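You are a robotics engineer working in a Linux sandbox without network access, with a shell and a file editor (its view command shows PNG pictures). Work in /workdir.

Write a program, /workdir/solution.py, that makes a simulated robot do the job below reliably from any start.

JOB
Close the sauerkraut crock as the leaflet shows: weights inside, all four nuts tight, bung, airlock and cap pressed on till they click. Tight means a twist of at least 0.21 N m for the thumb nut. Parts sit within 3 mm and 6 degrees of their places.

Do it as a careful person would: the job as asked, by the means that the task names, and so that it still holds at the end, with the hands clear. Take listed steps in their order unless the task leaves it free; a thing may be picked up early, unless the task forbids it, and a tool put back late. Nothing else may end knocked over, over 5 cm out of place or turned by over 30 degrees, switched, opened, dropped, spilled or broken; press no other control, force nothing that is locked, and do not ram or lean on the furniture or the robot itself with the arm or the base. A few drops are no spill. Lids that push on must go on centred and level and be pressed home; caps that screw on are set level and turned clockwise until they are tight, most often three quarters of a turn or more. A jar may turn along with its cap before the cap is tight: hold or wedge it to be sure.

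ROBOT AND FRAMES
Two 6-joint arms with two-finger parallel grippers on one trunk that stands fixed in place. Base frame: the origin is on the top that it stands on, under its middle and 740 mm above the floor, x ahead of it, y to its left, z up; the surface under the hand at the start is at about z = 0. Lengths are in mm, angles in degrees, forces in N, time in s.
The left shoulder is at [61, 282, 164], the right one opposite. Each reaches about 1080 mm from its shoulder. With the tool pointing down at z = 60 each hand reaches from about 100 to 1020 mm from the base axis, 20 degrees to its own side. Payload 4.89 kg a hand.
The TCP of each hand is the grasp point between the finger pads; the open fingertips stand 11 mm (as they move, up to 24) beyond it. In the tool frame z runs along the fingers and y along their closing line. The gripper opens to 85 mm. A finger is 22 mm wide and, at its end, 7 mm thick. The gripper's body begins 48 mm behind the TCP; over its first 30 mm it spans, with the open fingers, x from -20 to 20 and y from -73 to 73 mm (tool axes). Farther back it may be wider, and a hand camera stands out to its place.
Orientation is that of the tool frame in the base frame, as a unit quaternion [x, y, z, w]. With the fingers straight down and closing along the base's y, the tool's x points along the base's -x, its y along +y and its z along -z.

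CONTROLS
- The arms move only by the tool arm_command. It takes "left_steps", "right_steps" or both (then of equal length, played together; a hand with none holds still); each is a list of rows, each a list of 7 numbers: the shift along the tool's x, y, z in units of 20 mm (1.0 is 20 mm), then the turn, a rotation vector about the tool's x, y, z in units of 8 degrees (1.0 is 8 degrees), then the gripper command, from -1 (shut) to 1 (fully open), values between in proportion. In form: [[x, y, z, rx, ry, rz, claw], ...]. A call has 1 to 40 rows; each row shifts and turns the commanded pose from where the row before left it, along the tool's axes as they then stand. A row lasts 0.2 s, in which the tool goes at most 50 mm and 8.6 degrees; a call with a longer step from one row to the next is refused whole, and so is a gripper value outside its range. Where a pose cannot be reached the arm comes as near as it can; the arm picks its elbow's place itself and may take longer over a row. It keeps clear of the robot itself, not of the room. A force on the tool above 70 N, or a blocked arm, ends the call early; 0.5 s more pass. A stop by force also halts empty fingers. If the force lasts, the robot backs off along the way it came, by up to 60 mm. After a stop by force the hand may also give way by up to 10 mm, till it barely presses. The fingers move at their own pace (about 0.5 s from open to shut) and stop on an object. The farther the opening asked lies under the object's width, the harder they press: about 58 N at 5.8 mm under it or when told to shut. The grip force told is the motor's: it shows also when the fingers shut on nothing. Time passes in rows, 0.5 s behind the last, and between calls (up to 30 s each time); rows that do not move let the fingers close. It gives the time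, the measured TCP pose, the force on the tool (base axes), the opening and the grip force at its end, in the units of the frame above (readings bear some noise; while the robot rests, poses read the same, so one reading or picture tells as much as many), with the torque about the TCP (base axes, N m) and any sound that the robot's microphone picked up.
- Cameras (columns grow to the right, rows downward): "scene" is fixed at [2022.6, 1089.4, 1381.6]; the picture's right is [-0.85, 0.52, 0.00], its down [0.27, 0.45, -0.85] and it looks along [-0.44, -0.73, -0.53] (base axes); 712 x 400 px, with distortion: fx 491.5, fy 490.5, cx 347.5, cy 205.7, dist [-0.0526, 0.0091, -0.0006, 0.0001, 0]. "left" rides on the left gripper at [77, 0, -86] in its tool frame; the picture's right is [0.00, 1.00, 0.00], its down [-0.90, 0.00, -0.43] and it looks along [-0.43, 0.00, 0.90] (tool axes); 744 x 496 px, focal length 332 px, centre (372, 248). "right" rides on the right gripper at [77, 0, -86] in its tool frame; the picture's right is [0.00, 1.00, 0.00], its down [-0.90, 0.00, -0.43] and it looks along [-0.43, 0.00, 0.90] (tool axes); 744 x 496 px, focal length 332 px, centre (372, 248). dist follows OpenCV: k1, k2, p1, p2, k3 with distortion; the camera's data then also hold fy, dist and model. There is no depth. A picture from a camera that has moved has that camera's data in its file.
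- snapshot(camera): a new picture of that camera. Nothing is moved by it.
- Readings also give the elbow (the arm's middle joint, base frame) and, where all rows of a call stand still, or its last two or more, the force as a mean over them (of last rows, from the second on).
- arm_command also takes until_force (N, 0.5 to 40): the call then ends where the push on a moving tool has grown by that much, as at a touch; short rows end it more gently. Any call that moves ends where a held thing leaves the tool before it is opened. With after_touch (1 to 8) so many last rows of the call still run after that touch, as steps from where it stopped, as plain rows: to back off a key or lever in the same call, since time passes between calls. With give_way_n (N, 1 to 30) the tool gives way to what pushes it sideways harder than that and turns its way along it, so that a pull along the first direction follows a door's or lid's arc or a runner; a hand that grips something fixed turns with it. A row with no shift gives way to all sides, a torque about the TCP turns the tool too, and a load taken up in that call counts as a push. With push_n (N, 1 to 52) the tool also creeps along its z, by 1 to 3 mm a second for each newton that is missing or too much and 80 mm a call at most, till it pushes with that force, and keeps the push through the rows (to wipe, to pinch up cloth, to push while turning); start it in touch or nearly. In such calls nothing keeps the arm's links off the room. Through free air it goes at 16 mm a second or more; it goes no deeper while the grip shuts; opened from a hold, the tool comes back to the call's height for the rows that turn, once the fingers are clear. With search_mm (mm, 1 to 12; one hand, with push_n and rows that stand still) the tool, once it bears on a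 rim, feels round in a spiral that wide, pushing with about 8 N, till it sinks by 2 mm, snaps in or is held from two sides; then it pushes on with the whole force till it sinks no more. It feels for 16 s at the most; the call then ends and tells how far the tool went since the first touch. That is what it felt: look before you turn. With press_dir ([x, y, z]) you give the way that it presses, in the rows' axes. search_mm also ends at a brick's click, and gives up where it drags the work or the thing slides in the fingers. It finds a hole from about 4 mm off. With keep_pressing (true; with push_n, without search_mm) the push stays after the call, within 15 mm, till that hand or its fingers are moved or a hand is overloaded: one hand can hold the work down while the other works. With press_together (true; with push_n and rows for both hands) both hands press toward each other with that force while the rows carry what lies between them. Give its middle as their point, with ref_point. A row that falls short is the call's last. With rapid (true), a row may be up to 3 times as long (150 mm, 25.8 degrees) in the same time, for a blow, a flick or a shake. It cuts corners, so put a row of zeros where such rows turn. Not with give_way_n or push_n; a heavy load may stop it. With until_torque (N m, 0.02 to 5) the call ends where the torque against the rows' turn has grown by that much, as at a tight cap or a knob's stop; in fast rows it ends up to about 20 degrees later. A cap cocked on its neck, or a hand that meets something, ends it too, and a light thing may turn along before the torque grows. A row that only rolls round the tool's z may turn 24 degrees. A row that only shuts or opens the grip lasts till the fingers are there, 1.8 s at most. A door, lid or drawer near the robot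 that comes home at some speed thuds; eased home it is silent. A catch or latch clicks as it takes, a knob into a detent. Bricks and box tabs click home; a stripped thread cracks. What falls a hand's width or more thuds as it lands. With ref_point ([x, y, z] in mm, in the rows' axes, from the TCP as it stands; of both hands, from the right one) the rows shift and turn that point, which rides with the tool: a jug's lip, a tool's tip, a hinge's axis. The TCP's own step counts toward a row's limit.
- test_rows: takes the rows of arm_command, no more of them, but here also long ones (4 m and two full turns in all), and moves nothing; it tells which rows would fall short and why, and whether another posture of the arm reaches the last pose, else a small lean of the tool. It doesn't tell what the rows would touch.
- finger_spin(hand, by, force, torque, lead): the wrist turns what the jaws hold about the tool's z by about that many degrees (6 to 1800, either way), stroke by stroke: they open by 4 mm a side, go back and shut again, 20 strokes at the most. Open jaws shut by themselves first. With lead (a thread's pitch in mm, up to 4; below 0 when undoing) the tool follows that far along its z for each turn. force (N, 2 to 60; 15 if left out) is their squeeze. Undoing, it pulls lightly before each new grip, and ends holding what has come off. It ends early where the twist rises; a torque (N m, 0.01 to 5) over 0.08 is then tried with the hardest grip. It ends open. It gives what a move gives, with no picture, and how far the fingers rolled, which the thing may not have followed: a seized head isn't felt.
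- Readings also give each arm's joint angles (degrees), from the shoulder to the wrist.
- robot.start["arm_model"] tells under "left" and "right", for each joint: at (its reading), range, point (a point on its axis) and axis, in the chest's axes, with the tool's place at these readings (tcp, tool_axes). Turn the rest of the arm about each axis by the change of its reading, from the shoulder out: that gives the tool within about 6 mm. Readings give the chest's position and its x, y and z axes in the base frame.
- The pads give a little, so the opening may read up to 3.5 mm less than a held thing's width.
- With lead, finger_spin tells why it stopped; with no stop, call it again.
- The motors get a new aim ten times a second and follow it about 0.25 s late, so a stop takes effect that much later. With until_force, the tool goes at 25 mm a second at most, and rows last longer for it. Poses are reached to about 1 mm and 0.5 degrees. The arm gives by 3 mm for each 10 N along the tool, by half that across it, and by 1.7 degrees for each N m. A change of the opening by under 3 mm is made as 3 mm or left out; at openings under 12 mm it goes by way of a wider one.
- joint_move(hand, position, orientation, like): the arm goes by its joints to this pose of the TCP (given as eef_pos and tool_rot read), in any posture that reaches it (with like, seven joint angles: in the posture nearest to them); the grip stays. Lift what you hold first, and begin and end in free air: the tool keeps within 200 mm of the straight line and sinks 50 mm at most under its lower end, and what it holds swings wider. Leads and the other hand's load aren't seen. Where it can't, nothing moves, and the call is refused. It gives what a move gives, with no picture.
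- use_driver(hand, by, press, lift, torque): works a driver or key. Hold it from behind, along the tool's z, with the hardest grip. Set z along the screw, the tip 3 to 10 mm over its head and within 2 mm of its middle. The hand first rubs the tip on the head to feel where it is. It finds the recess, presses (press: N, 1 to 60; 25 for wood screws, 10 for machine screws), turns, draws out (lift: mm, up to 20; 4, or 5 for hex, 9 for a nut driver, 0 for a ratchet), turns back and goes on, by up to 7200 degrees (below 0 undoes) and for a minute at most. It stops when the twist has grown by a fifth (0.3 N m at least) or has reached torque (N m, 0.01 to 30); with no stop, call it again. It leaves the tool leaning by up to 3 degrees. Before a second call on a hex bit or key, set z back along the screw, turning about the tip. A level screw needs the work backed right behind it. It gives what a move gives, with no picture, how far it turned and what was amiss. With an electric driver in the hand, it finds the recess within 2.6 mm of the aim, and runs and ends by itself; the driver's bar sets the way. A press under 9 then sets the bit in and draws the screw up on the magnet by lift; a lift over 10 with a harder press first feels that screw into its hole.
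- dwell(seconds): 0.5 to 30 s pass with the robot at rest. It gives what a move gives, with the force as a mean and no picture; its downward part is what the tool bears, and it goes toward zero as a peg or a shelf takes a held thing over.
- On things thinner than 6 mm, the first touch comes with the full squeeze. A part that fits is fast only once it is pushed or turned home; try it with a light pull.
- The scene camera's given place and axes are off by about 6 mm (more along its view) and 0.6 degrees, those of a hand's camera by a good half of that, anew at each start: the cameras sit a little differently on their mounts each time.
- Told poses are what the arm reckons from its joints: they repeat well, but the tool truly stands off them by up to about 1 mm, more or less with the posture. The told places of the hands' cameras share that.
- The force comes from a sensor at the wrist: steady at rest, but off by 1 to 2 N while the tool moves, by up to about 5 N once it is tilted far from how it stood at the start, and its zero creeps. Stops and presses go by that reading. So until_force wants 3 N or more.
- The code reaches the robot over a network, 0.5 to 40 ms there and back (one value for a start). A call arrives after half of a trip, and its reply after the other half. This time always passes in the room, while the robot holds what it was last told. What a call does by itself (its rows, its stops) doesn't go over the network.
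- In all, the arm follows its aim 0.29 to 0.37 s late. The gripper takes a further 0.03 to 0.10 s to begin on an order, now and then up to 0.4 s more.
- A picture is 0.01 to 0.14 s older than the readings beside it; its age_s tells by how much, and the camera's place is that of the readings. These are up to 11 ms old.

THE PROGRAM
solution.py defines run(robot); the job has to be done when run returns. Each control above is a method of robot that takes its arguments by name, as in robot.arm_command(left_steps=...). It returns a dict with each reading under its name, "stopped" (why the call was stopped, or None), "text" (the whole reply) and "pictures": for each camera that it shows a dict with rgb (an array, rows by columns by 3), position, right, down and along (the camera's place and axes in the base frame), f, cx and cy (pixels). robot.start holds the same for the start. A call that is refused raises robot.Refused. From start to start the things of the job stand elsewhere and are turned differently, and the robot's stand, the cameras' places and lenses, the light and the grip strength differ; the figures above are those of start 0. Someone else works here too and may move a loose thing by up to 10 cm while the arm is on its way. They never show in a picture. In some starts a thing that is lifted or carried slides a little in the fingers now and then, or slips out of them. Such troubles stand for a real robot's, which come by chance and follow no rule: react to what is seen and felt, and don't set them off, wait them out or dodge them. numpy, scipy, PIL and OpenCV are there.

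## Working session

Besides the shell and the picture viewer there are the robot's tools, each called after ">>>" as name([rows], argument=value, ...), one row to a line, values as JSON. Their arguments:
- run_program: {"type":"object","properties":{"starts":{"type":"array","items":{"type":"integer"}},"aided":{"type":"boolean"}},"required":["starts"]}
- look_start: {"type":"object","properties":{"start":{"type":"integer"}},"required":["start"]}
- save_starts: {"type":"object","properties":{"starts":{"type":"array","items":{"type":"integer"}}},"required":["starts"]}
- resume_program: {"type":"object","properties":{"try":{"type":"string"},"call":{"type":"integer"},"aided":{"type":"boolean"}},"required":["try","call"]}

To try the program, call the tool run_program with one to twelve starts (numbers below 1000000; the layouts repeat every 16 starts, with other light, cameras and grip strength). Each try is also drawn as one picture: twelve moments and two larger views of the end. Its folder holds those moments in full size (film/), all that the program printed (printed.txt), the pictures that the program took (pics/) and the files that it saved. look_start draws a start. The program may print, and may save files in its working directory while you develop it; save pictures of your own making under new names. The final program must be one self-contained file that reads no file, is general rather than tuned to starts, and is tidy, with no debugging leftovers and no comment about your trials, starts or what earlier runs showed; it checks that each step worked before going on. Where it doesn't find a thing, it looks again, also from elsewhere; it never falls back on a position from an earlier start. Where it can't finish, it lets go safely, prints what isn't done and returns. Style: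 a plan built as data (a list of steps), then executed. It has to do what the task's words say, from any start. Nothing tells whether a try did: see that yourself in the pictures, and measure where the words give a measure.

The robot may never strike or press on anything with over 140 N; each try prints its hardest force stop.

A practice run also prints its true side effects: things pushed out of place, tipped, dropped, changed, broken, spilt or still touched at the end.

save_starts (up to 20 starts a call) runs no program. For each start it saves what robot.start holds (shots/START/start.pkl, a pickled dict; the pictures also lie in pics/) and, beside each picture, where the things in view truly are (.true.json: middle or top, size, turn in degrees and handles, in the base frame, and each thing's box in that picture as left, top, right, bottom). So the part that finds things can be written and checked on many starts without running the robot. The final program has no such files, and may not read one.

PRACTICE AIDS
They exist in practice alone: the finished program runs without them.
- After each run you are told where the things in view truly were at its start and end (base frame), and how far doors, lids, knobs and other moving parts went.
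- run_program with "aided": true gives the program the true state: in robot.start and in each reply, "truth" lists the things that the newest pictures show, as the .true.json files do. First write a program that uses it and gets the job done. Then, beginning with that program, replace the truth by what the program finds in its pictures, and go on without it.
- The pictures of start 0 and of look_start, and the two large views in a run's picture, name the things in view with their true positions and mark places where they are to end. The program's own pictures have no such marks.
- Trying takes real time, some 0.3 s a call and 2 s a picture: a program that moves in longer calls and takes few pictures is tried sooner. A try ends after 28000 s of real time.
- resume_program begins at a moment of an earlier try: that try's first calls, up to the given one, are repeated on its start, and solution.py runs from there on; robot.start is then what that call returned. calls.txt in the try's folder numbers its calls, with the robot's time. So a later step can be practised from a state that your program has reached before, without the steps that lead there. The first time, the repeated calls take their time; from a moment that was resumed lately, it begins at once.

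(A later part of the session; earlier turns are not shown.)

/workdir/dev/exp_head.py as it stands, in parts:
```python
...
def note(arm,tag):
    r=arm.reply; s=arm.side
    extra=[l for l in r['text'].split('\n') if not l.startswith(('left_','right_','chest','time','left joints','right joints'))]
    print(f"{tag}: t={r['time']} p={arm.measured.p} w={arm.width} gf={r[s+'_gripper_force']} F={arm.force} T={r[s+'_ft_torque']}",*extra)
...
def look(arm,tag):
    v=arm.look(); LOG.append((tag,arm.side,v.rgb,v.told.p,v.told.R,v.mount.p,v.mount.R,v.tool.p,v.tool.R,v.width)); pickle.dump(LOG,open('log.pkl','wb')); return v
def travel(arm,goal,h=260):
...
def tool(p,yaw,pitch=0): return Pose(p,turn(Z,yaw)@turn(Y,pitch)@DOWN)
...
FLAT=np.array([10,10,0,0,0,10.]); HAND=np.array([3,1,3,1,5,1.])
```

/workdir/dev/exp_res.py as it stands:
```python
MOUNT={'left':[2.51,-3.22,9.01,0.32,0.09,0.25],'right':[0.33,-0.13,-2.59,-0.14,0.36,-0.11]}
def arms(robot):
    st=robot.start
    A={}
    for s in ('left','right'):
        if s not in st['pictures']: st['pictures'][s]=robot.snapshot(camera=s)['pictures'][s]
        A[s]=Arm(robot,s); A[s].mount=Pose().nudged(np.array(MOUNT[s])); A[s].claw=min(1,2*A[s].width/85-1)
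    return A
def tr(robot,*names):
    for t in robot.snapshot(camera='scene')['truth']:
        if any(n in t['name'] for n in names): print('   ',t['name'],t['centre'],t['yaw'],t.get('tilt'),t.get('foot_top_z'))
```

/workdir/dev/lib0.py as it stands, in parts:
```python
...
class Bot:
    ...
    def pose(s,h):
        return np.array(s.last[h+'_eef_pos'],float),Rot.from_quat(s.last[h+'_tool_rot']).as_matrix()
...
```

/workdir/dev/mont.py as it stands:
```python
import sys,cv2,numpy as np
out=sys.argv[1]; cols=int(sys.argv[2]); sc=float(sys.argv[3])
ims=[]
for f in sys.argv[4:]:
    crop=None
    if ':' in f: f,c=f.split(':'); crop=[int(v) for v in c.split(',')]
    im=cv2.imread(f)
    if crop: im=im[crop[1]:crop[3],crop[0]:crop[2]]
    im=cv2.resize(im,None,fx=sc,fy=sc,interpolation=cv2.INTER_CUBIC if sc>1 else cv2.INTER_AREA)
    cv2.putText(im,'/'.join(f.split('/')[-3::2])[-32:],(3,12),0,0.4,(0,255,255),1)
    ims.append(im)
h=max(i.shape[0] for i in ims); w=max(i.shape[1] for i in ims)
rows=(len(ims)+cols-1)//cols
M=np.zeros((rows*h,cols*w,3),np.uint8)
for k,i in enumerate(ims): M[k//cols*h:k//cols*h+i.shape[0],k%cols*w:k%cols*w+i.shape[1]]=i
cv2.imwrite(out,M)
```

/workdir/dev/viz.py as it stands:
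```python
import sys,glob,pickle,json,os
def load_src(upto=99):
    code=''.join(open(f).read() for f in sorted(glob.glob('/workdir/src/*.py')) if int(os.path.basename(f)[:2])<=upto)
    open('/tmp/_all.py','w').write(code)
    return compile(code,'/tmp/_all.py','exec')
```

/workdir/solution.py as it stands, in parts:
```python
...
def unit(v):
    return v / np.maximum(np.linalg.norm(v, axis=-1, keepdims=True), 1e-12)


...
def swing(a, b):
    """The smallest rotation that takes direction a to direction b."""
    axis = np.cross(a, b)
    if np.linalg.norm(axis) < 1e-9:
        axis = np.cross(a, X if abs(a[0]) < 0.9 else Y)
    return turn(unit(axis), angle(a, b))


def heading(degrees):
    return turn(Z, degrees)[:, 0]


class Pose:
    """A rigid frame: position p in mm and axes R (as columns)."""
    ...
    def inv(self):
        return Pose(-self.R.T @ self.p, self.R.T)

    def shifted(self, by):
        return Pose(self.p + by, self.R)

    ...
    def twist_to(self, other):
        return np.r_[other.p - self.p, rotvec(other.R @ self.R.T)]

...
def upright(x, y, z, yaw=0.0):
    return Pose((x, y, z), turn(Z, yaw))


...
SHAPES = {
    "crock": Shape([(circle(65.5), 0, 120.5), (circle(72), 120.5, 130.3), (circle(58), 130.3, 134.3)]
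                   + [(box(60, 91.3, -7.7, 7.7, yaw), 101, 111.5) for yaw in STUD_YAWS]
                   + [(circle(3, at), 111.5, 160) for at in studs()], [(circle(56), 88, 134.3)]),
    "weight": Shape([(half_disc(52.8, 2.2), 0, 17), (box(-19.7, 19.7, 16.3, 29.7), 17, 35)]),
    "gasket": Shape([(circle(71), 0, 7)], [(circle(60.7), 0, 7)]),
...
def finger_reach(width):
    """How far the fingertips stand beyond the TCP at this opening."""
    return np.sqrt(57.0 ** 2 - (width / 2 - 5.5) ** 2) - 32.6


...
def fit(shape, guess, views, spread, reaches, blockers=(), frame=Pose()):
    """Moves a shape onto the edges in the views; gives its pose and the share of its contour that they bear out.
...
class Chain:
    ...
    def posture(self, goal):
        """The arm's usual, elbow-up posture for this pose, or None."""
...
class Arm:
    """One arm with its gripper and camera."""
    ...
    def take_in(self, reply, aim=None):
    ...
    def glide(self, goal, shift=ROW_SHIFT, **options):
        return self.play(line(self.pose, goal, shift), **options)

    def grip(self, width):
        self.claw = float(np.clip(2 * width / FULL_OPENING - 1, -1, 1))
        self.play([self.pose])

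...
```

```bash
cd /workdir && cat > dev/exp4.py <<'EOF'
import time
def run(robot):
    A=arms(robot); a=A['left']; T0=time.time()
    crock=upright(521.5,50,0,89)
    a.glide(a.pose.shifted(60*Z)); a.grip(85)
    def pick(kind,guess,hold,opening,spread=FLAT,back=60):
        g=guess@hold
        travel(a,g@Pose((0,0,-back)),280)
        part,sc=fit(SHAPES[kind],guess,[look(a,kind+' pre')],spread,(10,8,6,4,3,2,2)); print(kind,part.p,part.axis,sc)
        assert sc>0.3
        g=part@hold
        a.grip(opening); a.glide(g@Pose((0,0,-20))); assert a.glide(g,10,until_force=6); note(a,'down')
        a.grip(0); note(a,'shut'); assert a.width>10; a.glide(a.pose.shifted(40*Z),15)
    def above(kind,hold,z,spin=0):
        travel(a,upright(*crock.p[:2],z,spin)@hold,330)
        v=look(a,kind+' hover')
        held,sc=fit(SHAPES[kind],v.tool@hold.inv(),[v],np.array([3,1,3,1,5,1.]),(6,4,3,2,2),frame=v.tool); print('in hand',hold.inv().twist_to(v.tool.inv()@held),sc)
        lid,sc=fit(SHAPES['lid'],crock@upright(0,0,137),[v],FLAT,(6,4,3,2,2),[(SHAPES[kind],held)]); print('lid',lid.p,lid.yaw,sc)
        return held.inv()@v.tool,lid
    def press(hold,limit=45):
        for i in range(30):
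            a.glide(a.pose.shifted(-1.5*Z)); note(a,'push %.1f'%(a.measured@hold.inv()).p[2])
            if a.force[2]>limit or 'click' in a.reply['text']: break
    hold=tool((0,0,14+finger_reach(32)),0)
    pick('bung',upright(445,202,4,20),hold,44)
    h,lid=above('bung',hold,185)
    g=upright(*lid.p[:2],171)@h; a.glide(Pose(g.p,a.pose.R),10)
    a.glide(a.pose.shifted(-20*Z),4,until_force=4); note(a,'touch'); print('foot',(a.measured@h.inv()).p); look(a,'bung touch')
    press(h); look(a,'bung pushed'); tr(robot,'bung','crock lid')
    a.grip(46); a.glide(a.pose.shifted(70*Z)); a.grip(85); look(a,'bung after'); tr(robot,'bung','crock lid')
    u=heading(27)
    cup=Pose(np.array([532,342,21])-37.5*u,np.array([Z,np.cross(u,Z),u]).T)
    travel(a,tool((532,342,130),27),260); v=look(a,'cup top')
    best=max((fit(SHAPES['cup'],Pose(np.array([532,342,21])-37.5*u,np.array([Z,np.cross(u,Z),u]).T),[v],np.array([10,10,0,0,0,15.]),(10,8,6,4,3,2,2)) for u in map(heading,range(0,360,15))),key=lambda r:r[1])
    cup=best[0]; print('cup',cup.p,cup.axis,best[1])
    zt=-unit(X+Z); xt=unit(X-Z); hold=Pose(np.array([0,0,52.])-zt*(finger_reach(34)-11),np.array([xt,np.cross(zt,xt),zt]).T)
    pick('cup',cup,hold,50,np.array([10,10,0,0,0,10.]),50)
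    h,lid=above('cup',hold,195,110)
    c=a.pose@h.inv(); g=Pose((*lid.p[:2],182),swing(c.axis,Z)@c.R)@h; a.glide(g,10); look(a,'cup low')
    a.glide(a.pose.shifted(-25*Z),4,until_force=4); note(a,'touch'); print('foot',(a.measured@h.inv()).p); look(a,'cup touch')
    press(h); look(a,'cup pushed'); tr(robot,'bung','cup','crock lid')
    a.grip(50); a.glide(a.pose@Pose((0,0,-70))); a.grip(85); look(a,'cup after'); tr(robot,'bung','cup','crock lid')
    print(time.time()-T0)
EOF
cat src/[1-5]*.py dev/exp_head.py dev/exp_res.py dev/exp4.py > solution.py
cat > /tmp/chk.py <<'EOF'
import sys; sys.path.insert(0,'/workdir/dev')
from viz import *
exec(load_src(59)); exec(open('/workdir/dev/exp_head.py').read())
st=pickle.load(open('/workdir/shots/0/start.pkl','rb'))
class R: start=st
a=Arm(R,'left')
zt=-unit(X+Z); xt=unit(X-Z); hold=Pose(np.array([0,0,52.])-zt*(finger_reach(34)-11),np.array([xt,np.cross(zt,xt),zt]).T)
for d in (0,15,27):
    u=heading(d); cup=Pose(np.array([532,342,21])-37.5*u,np.array([Z,np.cross(u,Z),u]).T)
    t=cup@hold; print(d,t.p,t.axis,'cam',t((81,0,-99)),a.chain.posture(t))
for s in range(0,360,20):
    t=upright(521,50,180,s)@hold;  print(s,t.p,t.axis,'cam',t((81,0,-99)),a.chain.posture(t))
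EOF
python3 /tmp/chk.py
```

```text
0 [555.15 342.    29.65] [-0.71  0.   -0.71] cam [567.87 342.   156.93] [-4.87 38.61 86.38 80.09 93.42 -3.43]
15 [554.36 347.99  29.65] [-0.68 -0.18 -0.71] cam [566.65 351.28 156.93] [-9.33 37.42 88.55 81.11 85.97  4.04]
27 [552.62 352.51  29.65] [-0.63 -0.32 -0.71] cam [563.96 358.29 156.93] [-12.91  35.74  91.75  83.36  80.08  10.09]
0 [529.65  50.   240.65] [-0.71  0.   -0.71] cam [656.93  50.   253.37] [  19.55   38.28   54.25   49.23   76.3  -165.88]
20 [529.12  52.96 240.65] [-0.66 -0.24 -0.71] cam [648.73  96.49 253.37] [  15.05   31.53   66.01   58.24   65.98 -153.58]
40 [527.62  55.56 240.65] [-0.54 -0.45 -0.71] cam [625.13 137.37 253.37] [  11.1    23.57   79.49   70.93   56.58 -138.75]
60 [525.32  57.49 240.65] [-0.35 -0.61 -0.71] cam [588.96 167.72 253.37] [   8.13   15.17   93.82   88.57   48.98 -119.55]
80 [522.5   58.52 240.65] [-0.12 -0.7  -0.71] cam [544.6  183.86 253.37] [  6.7    7.73 107.6  112.06  45.1  -94.62]
100 [519.5   58.52 240.65] [ 0.12 -0.7  -0.71] cam [497.4  183.86 253.37] [  7.63   2.98 118.69 138.53  47.62 -65.76]
120 [516.68  57.49 240.65] [ 0.35 -0.61 -0.71] cam [453.04 167.72 253.37] [ 11.77   1.12 125.3  160.1   58.18 -38.34]
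140 [514.38  55.56 240.65] [ 0.54 -0.45 -0.71] cam [416.87 137.37 253.37] [ 19.18   1.38 127.41 171.85  75.47 -15.03]
160 [512.88  52.96 240.65] [ 0.66 -0.24 -0.71] cam [393.27  96.49 253.37] [ 28.16   3.69 125.34 173.7   95.76   5.8 ]
180 [512.35  50.   240.65] [ 0.71 -0.   -0.71] cam [385.07  50.   253.37] [ 35.99   7.4  119.74 166.1  114.57  27.21]
200 [512.88  47.04 240.65] [ 0.66  0.24 -0.71] cam [393.27   3.51 253.37] [ 40.98  11.36 111.47 148.69 128.18  51.94]
220 [514.38  44.44 240.65] [ 0.54  0.45 -0.71] cam [416.87 -37.37 253.37] [ 43.06  15.91 100.26 123.02 134.61  80.3 ]
240 [516.68  42.51 240.65] [ 0.35  0.61 -0.71] cam [453.04 -67.72 253.37] [ 42.74  22.12  86.39  96.04 133.6  107.77]
260 [519.5   41.48 240.65] [ 0.12  0.7  -0.71] cam [497.4  -83.86 253.37] [ 40.72  29.49  71.8   74.2  127.43 130.08]
280 [522.5   41.48 240.65] [-0.12  0.7  -0.71] cam [544.6  -83.86 253.37] [ 37.51  36.48  58.59  58.65 118.52 147.09]
300 [525.32  42.51 240.65] [-0.35  0.61 -0.71] cam [588.96 -67.72 253.37] [ 33.5   41.76  48.61  48.54 108.38 160.61]
320 [527.62  44.44 240.65] [-0.54  0.45 -0.71] cam [625.13 -37.37 253.37] None
340 [529.12  47.04 240.65] [-0.66  0.24 -0.71] cam [648.73   3.51 253.37] None
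```

```bash
cd /workdir && sed -i "s/above('cup',hold,195,110)/above('cup',hold,195,60)/" dev/exp4.py && cat src/[1-5]*.py dev/exp_head.py dev/exp_res.py dev/exp4.py > solution.py
```

```text
(no output)
```

>>> resume_program(try="010_start0", call=104, aided=true)

```text
start 0: the program ran to its end; ended at 310 s after 74 calls; force stops 0; side effects: none; picture: runs/013_start0/film.png
truly, at the start (base frame, mm): kraut crock middle [522.0, 48.0, 81.0], turned 89.0 degrees; stoneware weight middle [460.0, -96.0, 22.0], turned 26.0 degrees; stoneware weight middle [639.0, -316.0, 22.0], turned 90.0 degrees; crock gasket middle [482.0, -297.0, 16.0], turned 90.0 degrees; crock lid middle [618.0, -151.0, 19.0], turned 90.0 degrees; airlock float middle [446.0, 423.0, 20.0], turned -143.0 degrees; thumb nut middle [654.0, 282.0, 14.0], turned -9.0 degrees; thumb nut middle [401.0, 55.0, 10.0], turned 144.0 degrees; thumb nut middle [646.0, 4.0, 10.0], turned -59.0 degrees; thumb nut middle [546.0, 276.0, 14.0], turned -44.0 degrees; rubber bung middle [445.0, 202.0, 16.0], turned 22.0 degrees; airlock cup middle [531.0, 345.0, 21.0], turned -153.0 degrees; airlock cap middle [647.0, 381.0, 10.0], turned 90.0 degrees; lid tray middle [552.0, -225.0, 6.0], turned 90.0 degrees; airlock tray middle [557.0, 341.0, 13.0], turned 90.0 degrees; crock leaflet middle [201.0, 46.0, 133.0], turned 96.0 degrees
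truly, at the end (base frame, mm): kraut crock middle [521.0, 50.0, 81.0], turned 89.0 degrees; crock gasket middle [521.0, 50.0, 134.0], turned 91.0 degrees; crock lid middle [522.0, 51.0, 152.0], turned 89.0 degrees; airlock float middle [446.0, 423.0, 20.0], turned -143.0 degrees; thumb nut middle [654.0, 282.0, 14.0], turned -9.0 degrees; thumb nut middle [401.0, 55.0, 10.0], turned 144.0 degrees; thumb nut middle [646.0, 4.0, 10.0], turned -59.0 degrees; thumb nut middle [463.0, 110.0, 161.0], turned -61.0 degrees; rubber bung middle [522.0, 51.0, 166.0], turned 4.0 degrees; airlock cup middle [522.0, 51.0, 195.0], turned 72.0 degrees; airlock cap middle [647.0, 381.0, 10.0], turned 90.0 degrees; airlock tray middle [557.0, 341.0, 13.0], turned 90.0 degrees; crock leaflet middle [227.0, 46.0, 133.0], turned 90.0 degrees; lid tray middle [552.0, -225.0, 6.0], turned 90.0 degrees
    crock lid [522.0, 50.0, 152.0] 89.0 0 [137.0, 167.0]
    rubber bung [522.0, 50.0, 166.0] 4.0 0 [154.0, 177.0]
cup [498.14 326.65  21.  ] [ 0.91  0.41 -0.  ] 0.5752220808915949
cup [497.54 326.49  21.  ] [ 0.91  0.42 -0.  ] 0.5646019438786625
down: t=283.0 p=[554.  351.5  29.1] w=50.4 gf=0.0 F=[-0.5  0.8 -0.8] T=[-0.05, 0.0, 0.1]
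shut: t=284.0 p=[554.1 351.5  29.3] w=33.1 gf=57.8 F=[ 0.1  0.5 -0.4] T=[-0.03, 0.04, 0.08]
in hand [ 0.66  0.11  0.08 -0.03  1.28  0.07] 0.8103139418123058
lid [520.34  49.24 137.  ] 89.27274748671736 0.4451772714125395
touch: t=295.4 p=[526.   58.3 220.1] w=33.1 gf=57.8 F=[0.  1.1 0.8] T=[-0.09, -0.01, 0.05] stopped in row 7 (left hand): the force on the tool changed by as much as was asked; the commanded pose now lies on the row's line, as far along as the tool got
foot [521.31  50.18 159.1 ]
push 158.9: t=296.3 p=[526.1  58.4 219.9] w=33.1 gf=58.1 F=[-0.6  1.   5.2] T=[-0.12, 0.04, 0.02]
push 158.8: t=297.1 p=[526.2  58.4 219.8] w=33.1 gf=57.4 F=[-1.8  1.4  8.5] T=[-0.16, 0.03, 0.06]
push 158.7: t=297.9 p=[526.3  58.4 219.7] w=33.1 gf=56.9 F=[-2.3  1.1 11.2] T=[-0.16, 0.09, 0.03]
push 158.7: t=298.7 p=[526.4  58.5 219.6] w=33.1 gf=57.6 F=[-3.1  1.1 16.6] T=[-0.2, 0.16, 0.02]
push 158.6: t=299.5 p=[526.5  58.8 219.5] w=33.1 gf=57.0 F=[-2.1  0.  19.3] T=[-0.28, 0.13, 0.04]
push 157.8: t=300.4 p=[525.8  58.4 218.8] w=33.1 gf=57.9 F=[-6.6 -0.3 22.3] T=[-0.07, 0.12, -0.02] heard: snap
push 157.8: t=301.2 p=[525.9  58.4 218.8] w=33.1 gf=58.3 F=[-6.5  0.8 25.4] T=[-0.04, 0.12, 0.01]
push 157.8: t=302.0 p=[525.9  58.4 218.8] w=33.1 gf=57.9 F=[-7.5  0.6 31. ] T=[-0.01, 0.17, -0.02]
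push 157.8: t=302.8 p=[526.   58.4 218.8] w=33.1 gf=57.5 F=[-8.4  0.4 33.4] T=[-0.05, 0.19, 0.0]
push 157.7: t=303.6 p=[526.1  58.4 218.7] w=33.1 gf=58.1 F=[-9.3  0.5 39.1] T=[-0.07, 0.26, -0.02]
push 157.8: t=304.4 p=[526.1  58.5 218.7] w=33.1 gf=58.3 F=[-9.4  0.3 41.9] T=[-0.09, 0.34, -0.06]
push 157.8: t=305.2 p=[526.2  58.5 218.7] w=33.1 gf=57.9 F=[-10.2   0.5  44.7] T=[-0.15, 0.35, -0.02]
push 157.6: t=306.1 p=[526.3  58.5 218.5] w=33.1 gf=57.9 F=[-11.3   0.4  50.6] T=[-0.18, 0.44, -0.08]
    crock lid [522.0, 51.0, 152.0] 89.0 0 [137.0, 167.0]
    rubber bung [522.0, 51.0, 166.0] 4.0 0 [154.0, 177.0]
    airlock cup [522.0, 51.0, 195.0] 72.0 1 [157.0, 232.0]
    crock lid [522.0, 51.0, 152.0] 89.0 0 [137.0, 167.0]
    rubber bung [522.0, 51.0, 166.0] 4.0 0 [154.0, 177.0]
    airlock cup [522.0, 51.0, 195.0] 72.0 0 [157.0, 232.0]
146.40354442596436
```

```bash
cd /workdir; cut -c1-250 runs/013_start0/printed.txt;  python3 dev/mont.py /tmp/m1.png 4 0.65 $(ls runs/013_start0/pics/*left.png | tail -12)
```

```text
bung [444.89 201.75   4.  ] [ 0. -0.  1.] 0.806666306230188
down: t=245.3 p=[445.3 201.7  41.5] w=44.4 gf=0.1 F=[ 0.2 -0.1 -0.2] T=[0.03, 0.04, 0.0]
shut: t=246.9 p=[445.4 201.8  42.3] w=22.3 gf=57.9 F=[0.7 0.2 2.2] T=[0.01, 0.03, 0.0]
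in hand [-0.67 -0.24  1.53 -0.08  0.63  0.  ] 0.3196214592862842
lid [520.98  49.67 137.  ] 89.19134850343772 0.5611527312642929
touch: t=254.9 p=[521.2  50.3 192.9] w=31.9 gf=57.7 F=[ 0.1 -0.7  0.7] T=[0.13, 0.0, -0.01] stopped in row 6 (left hand): the force on the tool changed by as much as was asked; the commanded pose now lies on the row's line, as far along as the tool g
foot [521.95  49.9  153.95]
push 153.9: t=255.8 p=[521.2  50.2 192.9] w=31.9 gf=57.7 F=[-0.4 -0.2  2.8] T=[0.09, -0.03, 0.0]
push 153.8: t=256.6 p=[521.4  50.1 192.8] w=31.9 gf=58.1 F=[-0.5 -0.2  7.1] T=[0.13, 0.01, 0.0]
push 153.9: t=257.4 p=[521.2  50.3 192.8] w=31.9 gf=57.5 F=[ 1.  -1.   9.6] T=[0.1, 0.03, 0.0]
push 153.8: t=258.2 p=[521.5  50.1 192.7] w=31.9 gf=57.3 F=[-1.   0.  13.8] T=[0.15, 0.04, 0.0]
push 153.7: t=259.0 p=[521.5  50.1 192.6] w=31.9 gf=57.2 F=[ 0.3 -0.6 15.9] T=[0.08, 0.03, 0.0]
push 152.8: t=259.8 p=[521.5  50.  191.7] w=31.9 gf=58.0 F=[-0.8 -0.4 18.2] T=[0.13, 0.05, -0.01] heard: snap
push 152.8: t=260.6 p=[521.5  50.  191.7] w=31.9 gf=57.2 F=[-0.4 -0.1 20.3] T=[0.13, 0.08, -0.02]
push 152.8: t=261.4 p=[521.5  50.  191.7] w=31.9 gf=57.6 F=[-1.6  0.6 25. ] T=[0.13, 0.07, -0.02]
push 152.8: t=262.3 p=[521.5  50.  191.7] w=31.9 gf=57.0 F=[-2.   0.5 27.1] T=[0.16, 0.1, -0.02]
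push 152.7: t=263.1 p=[521.5  50.  191.6] w=31.9 gf=57.4 F=[-3.   1.3 31.7] T=[0.16, 0.09, -0.02]
push 152.7: t=263.9 p=[521.5  50.  191.6] w=31.9 gf=57.4 F=[-3.4  1.5 33.6] T=[0.14, 0.1, -0.03]
push 152.5: t=264.7 p=[521.5  50.  191.4] w=31.9 gf=57.7 F=[-4.5  2.1 38. ] T=[0.13, 0.09, -0.05]
push 151.7: t=265.5 p=[521.3  49.9 190.6] w=31.9 gf=57.7 F=[-4.5  2.3 38.4] T=[0.11, 0.07, -0.07]
push 151.3: t=266.3 p=[521.4  49.9 190.2] w=31.9 gf=57.4 F=[-5.1  1.9 40.4] T=[0.23, 0.1, -0.07]
push 151.3: t=267.1 p=[521.4  49.8 190.2] w=31.9 gf=57.5 F=[-5.5  2.2 44.8] T=[0.29, 0.17, -0.06]
push 151.2: t=268.0 p=[521.4  49.8 190.1] w=31.9 gf=57.9 F=[-6.4  2.3 46.9] T=[0.34, 0.13, -0.05]
    crock lid [522.0, 50.0, 152.0] 89.0 0 [137.0, 167.0]
    rubber bung [522.0, 50.0, 166.0] 4.0 0 [154.0, 177.0]
    crock lid [522.0, 50.0, 152.0] 89.0 0 [137.0, 167.0]
    rubber bung [522.0, 50.0, 166.0] 4.0 0 [154.0, 177.0]
cup [498.14 326.65  21.  ] [ 0.91  0.41 -0.  ] 0.5752220808915949
cup [497.54 326.49  21.  ] [ 0.91  0.42 -0.  ] 0.5646019438786625
down: t=283.0 p=[554.  351.5  29.1] w=50.4 gf=0.0 F=[-0.5  0.8 -0.8] T=[-0.05, 0.0, 0.1]
shut: t=284.0 p=[554.1 351.5  29.3] w=33.1 gf=57.8 F=[ 0.1  0.5 -0.4] T=[-0.03, 0.04, 0.08]
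in hand [ 0.66  0.11  0.08 -0.03  1.28  0.07] 0.8103139418123058
lid [520.34  49.24 137.  ] 89.27274748671736 0.4451772714125395
touch: t=295.4 p=[526.   58.3 220.1] w=33.1 gf=57.8 F=[0.  1.1 0.8] T=[-0.09, -0.01, 0.05] stopped in row 7 (left hand): the force on the tool changed by as much as was asked; the commanded pose now lies on the row's line, as far along as the tool go
foot [521.31  50.18 159.1 ]
push 158.9: t=296.3 p=[526.1  58.4 219.9] w=33.1 gf=58.1 F=[-0.6  1.   5.2] T=[-0.12, 0.04, 0.02]
push 158.8: t=297.1 p=[526.2  58.4 219.8] w=33.1 gf=57.4 F=[-1.8  1.4  8.5] T=[-0.16, 0.03, 0.06]
push 158.7: t=297.9 p=[526.3  58.4 219.7] w=33.1 gf=56.9 F=[-2.3  1.1 11.2] T=[-0.16, 0.09, 0.03]
push 158.7: t=298.7 p=[526.4  58.5 219.6] w=33.1 gf=57.6 F=[-3.1  1.1 16.6] T=[-0.2, 0.16, 0.02]
push 158.6: t=299.5 p=[526.5  58.8 219.5] w=33.1 gf=57.0 F=[-2.1  0.  19.3] T=[-0.28, 0.13, 0.04]
push 157.8: t=300.4 p=[525.8  58.4 218.8] w=33.1 gf=57.9 F=[-6.6 -0.3 22.3] T=[-0.07, 0.12, -0.02] heard: snap
push 157.8: t=301.2 p=[525.9  58.4 218.8] w=33.1 gf=58.3 F=[-6.5  0.8 25.4] T=[-0.04, 0.12, 0.01]
push 157.8: t=302.0 p=[525.9  58.4 218.8] w=33.1 gf=57.9 F=[-7.5  0.6 31. ] T=[-0.01, 0.17, -0.02]
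push 157.8: t=302.8 p=[526.   58.4 218.8] w=33.1 gf=57.5 F=[-8.4  0.4 33.4] T=[-0.05, 0.19, 0.0]
push 157.7: t=303.6 p=[526.1  58.4 218.7] w=33.1 gf=58.1 F=[-9.3  0.5 39.1] T=[-0.07, 0.26, -0.02]
push 157.8: t=304.4 p=[526.1  58.5 218.7] w=33.1 gf=58.3 F=[-9.4  0.3 41.9] T=[-0.09, 0.34, -0.06]
push 157.8: t=305.2 p=[526.2  58.5 218.7] w=33.1 gf=57.9 F=[-10.2   0.5  44.7] T=[-0.15, 0.35, -0.02]
push 157.6: t=306.1 p=[526.3  58.5 218.5] w=33.1 gf=57.9 F=[-11.3   0.4  50.6] T=[-0.18, 0.44, -0.08]
    crock lid [522.0, 51.0, 152.0] 89.0 0 [137.0, 167.0]
    rubber bung [522.0, 51.0, 166.0] 4.0 0 [154.0, 177.0]
    airlock cup [522.0, 51.0, 195.0] 72.0 1 [157.0, 232.0]
    crock lid [522.0, 51.0, 152.0] 89.0 0 [137.0, 167.0]
    rubber bung [522.0, 51.0, 166.0] 4.0 0 [154.0, 177.0]
    airlock cup [522.0, 51.0, 195.0] 72.0 0 [157.0, 232.0]
146.40354442596436
```

View /tmp/m1.png

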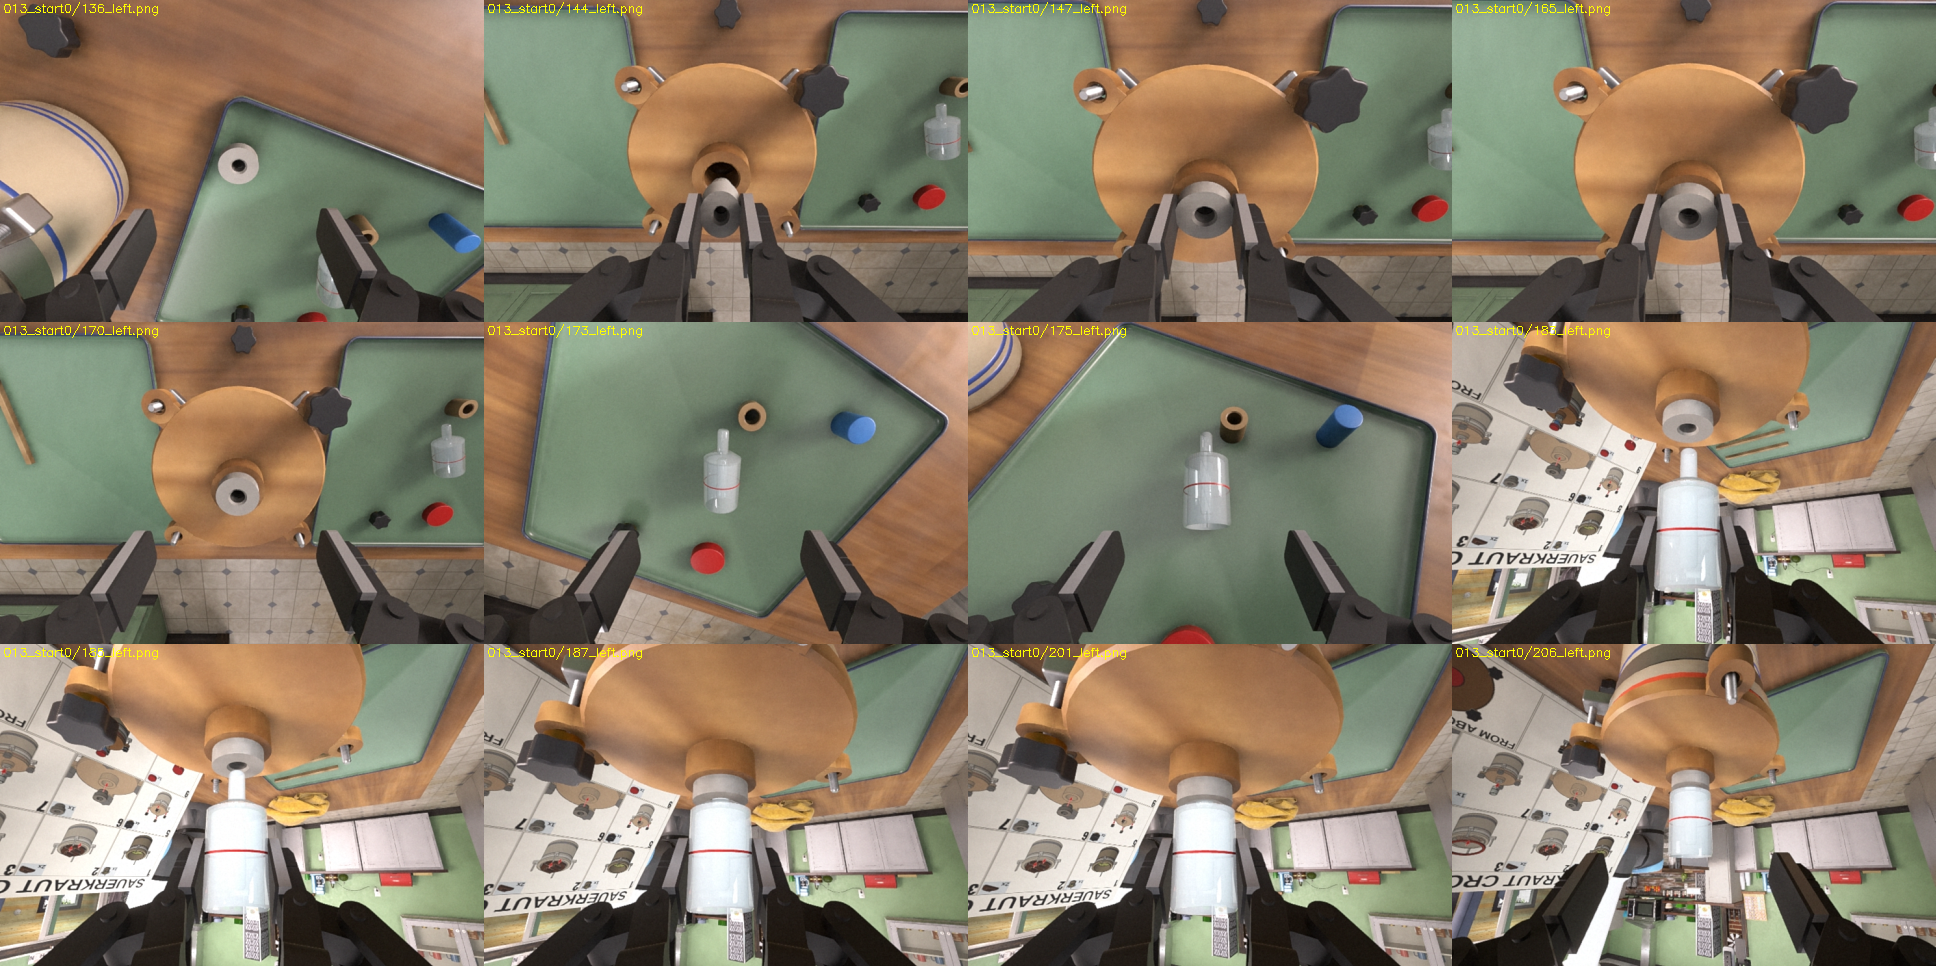

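```bash
cd /workdir && python3 - <<'EOF'
s=open('dev/exp4.py').read()
s=s.replace("def pick(kind,guess,hold,opening,spread=FLAT,back=60):","def pick(kind,guess,hold,opening,spread=FLAT,back=60,squeeze=0):").replace("a.grip(0); note(a,'shut')","a.grip(squeeze); note(a,'shut')")
a=s.index("    def press("); b=s.index("    hold=tool((0,0,14+")
s=s[:a]+'''    def press(hold):
        for n in (25,48):
            a.take_in(robot.arm_command(left_steps=[[0,0,0,0,0,0,a.claw]]*6,push_n=n,press_dir=(a.pose.R.T@-Z).tolist())); note(a,'push %.1f'%(a.measured@hold.inv()).p[2])
'''+s[b:]
s=s.replace("pick('bung',upright(445,202,4,20),hold,44)","pick('bung',upright(445,202,4,20),hold,44,squeeze=29)")
s=s.replace("    print(time.time()-T0)\n",'''    hold=tool((0,0,24+finger_reach(22)),0)
    pick('float',upright(446,423,4,-20),hold,36)
    h,lid=above('float',hold,245)
    v=look(a,'cup fit'); c,sc=fit(SHAPES['cup'],upright(*lid.p[:2],157),[v],FLAT,(6,4,3,2,2),[(SHAPES['float'],v.tool@h.inv())]); print('cup',c.p,sc)
    g=upright(*lid.p[:2],236)@h; a.glide(Pose(g.p,a.pose.R),10); look(a,'float low')
    a.glide(a.pose.shifted(-32*Z),4,until_force=4); note(a,'touch'); print('foot',(a.measured@h.inv()).p); look(a,'float touch')
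    a.grip(30); note(a,'open'); a.glide(a.pose.shifted(30*Z)); a.grip(85); look(a,'float after'); tr(robot,'float','cup'); print([t for t in a.robot.snapshot(camera='left')['truth'] if 'float' in t['name']])
    hold=tool((0,0,2.5+finger_reach(41)),0)
    pick('cap',upright(647,381,4,0),hold,54)
    h,lid=above('cap',hold,250)
    v=look(a,'cup fit'); c,sc=fit(SHAPES['cup'],upright(*lid.p[:2],157),[v],FLAT,(6,4,3,2,2),[(SHAPES['cap'],v.tool@h.inv())]); print('cup',c.p,sc)
    g=upright(*lid.p[:2],237)@h; a.glide(Pose(g.p,a.pose.R),10); look(a,'cap low')
    a.glide(a.pose.shifted(-20*Z),4,until_force=4); note(a,'touch'); print('foot',(a.measured@h.inv()).p); look(a,'cap touch')
    press(h); look(a,'cap pushed'); tr(robot,'bung','cup','cap','float')
    a.grip(54); a.glide(a.pose.shifted(40*Z)); a.grip(85); look(a,'cap after'); tr(robot,'bung','cup','cap','float')
    print(time.time()-T0)
''')
open('dev/exp5.py','w').write(s)
EOF
cat src/[1-5]*.py dev/exp_head.py dev/exp_res.py dev/exp5.py > solution.py
```

```text
(no output)
```

>>> resume_program(try="010_start0", call=104, aided=true)

```text
start 0: the program ran to its end; ended at 342 s after 92 calls; force stops 0; side effects: none; picture: runs/014_start0/film.png
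truly, at the start (base frame, mm): kraut crock middle [522.0, 48.0, 81.0], turned 89.0 degrees; stoneware weight middle [460.0, -96.0, 22.0], turned 26.0 degrees; stoneware weight middle [639.0, -316.0, 22.0], turned 90.0 degrees; crock gasket middle [482.0, -297.0, 16.0], turned 90.0 degrees; crock lid middle [618.0, -151.0, 19.0], turned 90.0 degrees; airlock float middle [446.0, 423.0, 20.0], turned -143.0 degrees; thumb nut middle [654.0, 282.0, 14.0], turned -9.0 degrees; thumb nut middle [401.0, 55.0, 10.0], turned 144.0 degrees; thumb nut middle [646.0, 4.0, 10.0], turned -59.0 degrees; thumb nut middle [546.0, 276.0, 14.0], turned -44.0 degrees; rubber bung middle [445.0, 202.0, 16.0], turned 22.0 degrees; airlock cup middle [531.0, 345.0, 21.0], turned -153.0 degrees; airlock cap middle [647.0, 381.0, 10.0], turned 90.0 degrees; lid tray middle [552.0, -225.0, 6.0], turned 90.0 degrees; airlock tray middle [557.0, 341.0, 13.0], turned 90.0 degrees; crock leaflet middle [201.0, 46.0, 133.0], turned 96.0 degrees
truly, at the end (base frame, mm): kraut crock middle [521.0, 50.0, 81.0], turned 89.0 degrees; crock gasket middle [521.0, 50.0, 134.0], turned 91.0 degrees; crock lid middle [521.0, 50.0, 152.0], turned 89.0 degrees; airlock float middle [519.0, 50.0, 211.0], turned -126.0 degrees; thumb nut middle [654.0, 282.0, 14.0], turned -9.0 degrees; thumb nut middle [401.0, 55.0, 10.0], turned 144.0 degrees; thumb nut middle [646.0, 4.0, 10.0], turned -59.0 degrees; thumb nut middle [463.0, 110.0, 161.0], turned -61.0 degrees; rubber bung middle [521.0, 50.0, 166.0], turned 4.0 degrees; airlock cup middle [521.0, 50.0, 195.0], turned 70.0 degrees; airlock cap middle [521.0, 50.0, 229.0], turned 77.0 degrees; crock leaflet middle [227.0, 46.0, 133.0], turned 90.0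 degrees; lid tray middle [552.0, -225.0, 6.0], turned 90.0 degrees; airlock tray middle [557.0, 341.0, 13.0], turned 90.0 degrees
ock cup [521.0, 50.0, 195.0] 71.0 0 [157.0, 232.0]
float [444.63 422.96   4.  ] [-0.  0.  1.] 0.8785157411427464
down: t=304.0 p=[445.1 423.   52.3] w=36.0 gf=0.0 F=[-0.1  0.1 -0.1] T=[0.0, 0.01, -0.02]
shut: t=305.1 p=[445.1 422.9  52.4] w=22.1 gf=58.1 F=[0.1 0.  0.4] T=[0.03, 0.0, -0.01]
in hand [-0.7  -0.    1.75  0.1   1.23  0.  ] 0.7823076056629606
lid [519.97  50.51 137.  ] 89.36026287376971 0.45520706063974686
cup [521.04  50.27 157.  ] 0.6976211277643436
touch: t=313.9 p=[518.2  50.5 256. ] w=22.1 gf=57.6 F=[ 0.2 -0.2  0.6] T=[0.05, 0.04, 0.0] stopped in row 9 (left hand): the force on the tool changed by as much as was asked; the commanded pose now lies on the row's line, as far along as the tool got
foot [519.2   50.59 206.12]
open: t=315.0 p=[518.2  50.5 255.9] w=30.5 gf=0.1 F=[0.4 0.  0.4] T=[0.03, 0.06, -0.01]
    airlock float [519.0, 50.0, 211.0] -125.0 0 [195.0, 226.0]
    airlock cup [521.0, 50.0, 195.0] 71.0 0 [157.0, 232.0]
[{'name': 'airlock float', 'centre': [519.0, 50.0, 211.0], 'size': [22.0, 22.0, 31.0], 'yaw': -125.0, 'tilt': 0, 'foot_top_z': [195.0, 226.0]}]
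cap [646.97 380.7    4.  ] [0. 0. 1.] 0.9147442258241048
down: t=324.2 p=[647.  380.9  28.7] w=54.0 gf=0.0 F=[-0.4 -0.3 -0.1] T=[0.06, -0.04, 0.0]
shut: t=325.8 p=[647.  380.9  28.9] w=40.8 gf=57.8 F=[-0.5 -0.4 -0.1] T=[0.09, -0.05, 0.01]
in hand [-0.46 -0.09 -0.57 -0.04 -0.18  0.01] 0.7724864051594245
lid [520.36  50.48 137.  ] 89.19106068884636 0.46159322756782284
cup [521.29  50.24 157.  ] 0.7207757585074435
touch: t=334.3 p=[520.6  50.9 248.7] w=40.3 gf=55.0 F=[ 0.6 -0.6  0.9] T=[0.08, 0.08, 0.0] stopped in row 6 (left hand): the force on the tool changed by as much as was asked; the commanded pose now lies on the row's line, as far along as the tool got
foot [521.16  50.76 224.38]
push 222.8: t=336.1 p=[520.8  50.5 247.1] w=40.3 gf=54.9 F=[-1.3  0.3 26.3] T=[0.08, 0.07, 0.02] heard: snap
push 209.2: t=338.0 p=[521.4  50.6 233.5] w=40.3 gf=52.4 F=[-0.7 -0.6 34.8] T=[0.05, -0.03, 0.03]
    airlock float [519.0, 50.0, 211.0] -126.0 0 [195.0, 226.0]
    rubber bung [521.0, 50.0, 166.0] 4.0 0 [154.0, 177.0]
    airlock cup [521.0, 50.0, 195.0] 70.0 0 [157.0, 232.0]
    airlock cap [521.0, 50.0, 229.0] 77.0 0 [223.0, 235.0]
    airlock float [519.0, 50.0, 211.0] -126.0 0 [195.0, 226.0]
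    rubber bung [521.0, 50.0, 166.0] 4.0 0 [154.0, 177.0]
    airlock cup [521.0, 50.0, 195.0] 70.0 0 [157.0, 232.0]
    airlock cap [521.0, 50.0, 229.0] 77.0 0 [223.0, 235.0]
166.52367687225342
```

```bash
cd /workdir; cut -c1-330 runs/014_start0/printed.txt | head -32;  python3 dev/mont.py /tmp/m1.png 4 0.65 $(ls runs/014_start0/pics/*left.png | tail -16 )
```

```text
bung [445.01 201.95   4.  ] [ 0. -0.  1.] 0.807193766719319
down: t=245.5 p=[445.5 202.1  41.3] w=44.4 gf=0.1 F=[0.2 0.  0. ] T=[0.01, 0.03, 0.0]
shut: t=246.7 p=[445.4 202.1  41.7] w=29.5 gf=8.1 F=[-0.1 -0.4  0.3] T=[0.06, -0.01, 0.0]
in hand [-1.12 -0.08  1.83  0.    0.18  0.01] 0.519577174433168
lid [520.97  49.68 137.  ] 89.16677120669765 0.5517924354926351
touch: t=254.9 p=[520.3  50.  201.1] w=31.9 gf=18.0 F=[-0.2 -0.1 -0.3] T=[0.03, -0.02, -0.01] stopped in row 5 (left hand): the force on the tool changed by as much as was asked; the commanded pose now lies on the row's line, as far along as the tool got
foot [521.35  49.77 161.85]
push 150.9: t=257.3 p=[520.6  50.1 190.1] w=31.9 gf=17.6 F=[-1.9  0.4 24.8] T=[0.08, 0.1, -0.01]
push 150.8: t=259.1 p=[520.7  50.1 190. ] w=31.9 gf=17.6 F=[-6.6  3.1 47.1] T=[0.18, 0.28, -0.01]
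    crock lid [521.0, 50.0, 152.0] 89.0 0 [137.0, 167.0]
    rubber bung [521.0, 50.0, 167.0] 4.0 0 [155.0, 178.0]
    crock lid [521.0, 50.0, 152.0] 89.0 0 [137.0, 167.0]
    rubber bung [521.0, 50.0, 167.0] 4.0 0 [155.0, 178.0]
cup [497.39 326.28  21.  ] [ 0.91  0.41 -0.  ] 0.5787989000122049
cup [497.75 326.43  21.  ] [ 0.91  0.42 -0.  ] 0.5677431478053773
down: t=273.8 p=[553.2 351.9  29.5] w=49.9 gf=0.1 F=[-0.2  1.1 -0.5] T=[-0.05, -0.01, 0.11]
shut: t=275.4 p=[553.3 352.   29.6] w=33.1 gf=57.3 F=[-0.1  0.9 -0.5] T=[-0.04, 0.01, 0.08]
in hand [ 0.32  0.1   0.08 -0.02  1.72  0.05] 0.8085126557860611
lid [519.89  49.55 137.  ] 89.22714245839894 0.4520837351158627
touch: t=286.8 p=[525.7  58.5 221.1] w=33.1 gf=57.8 F=[-0.2  1.6  1.2] T=[-0.16, -0.04, 0.09] stopped in row 7 (left hand): the force on the tool changed by as much as was asked; the commanded pose now lies on the row's line, as far along as the tool got
foot [520.61  49.89 160.4 ]
push 157.9: t=288.7 p=[525.5  58.5 218.5] w=33.1 gf=58.2 F=[-3.6 -1.2 24.9] T=[-0.06, -0.01, 0.01] heard: snap, snap
push 157.7: t=290.5 p=[525.7  58.7 218.2] w=33.1 gf=57.8 F=[-8.1 -0.6 46.7] T=[-0.3, 0.32, -0.07]
    crock lid [521.0, 50.0, 152.0] 89.0 0 [137.0, 167.0]
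    rubber bung [521.0, 50.0, 166.0] 4.0 0 [154.0, 177.0]
    airlock cup [521.0, 50.0, 195.0] 71.0 1 [157.0, 232.0]
    crock lid [521.0, 50.0, 152.0] 89.0 0 [137.0, 167.0]
    rubber bung [521.0, 50.0, 166.0] 4.0 0 [154.0, 177.0]
    airlock cup [521.0, 50.0, 195.0] 71.0 0 [157.0, 232.0]
float [444.63 422.96   4.  ] [-0.  0.  1.] 0.8785157411427464
down: t=304.0 p=[445.1 423.   52.3] w=36.0 gf=0.0 F=[-0.1  0.1 -0.1] T=[0.0, 0.01, -0.02]
shut: t=305.1 p=[445.1 422.9  52.4] w=22.1 gf=58.1 F=[0.1 0.  0.4] T=[0.03, 0.0, -0.01]
```

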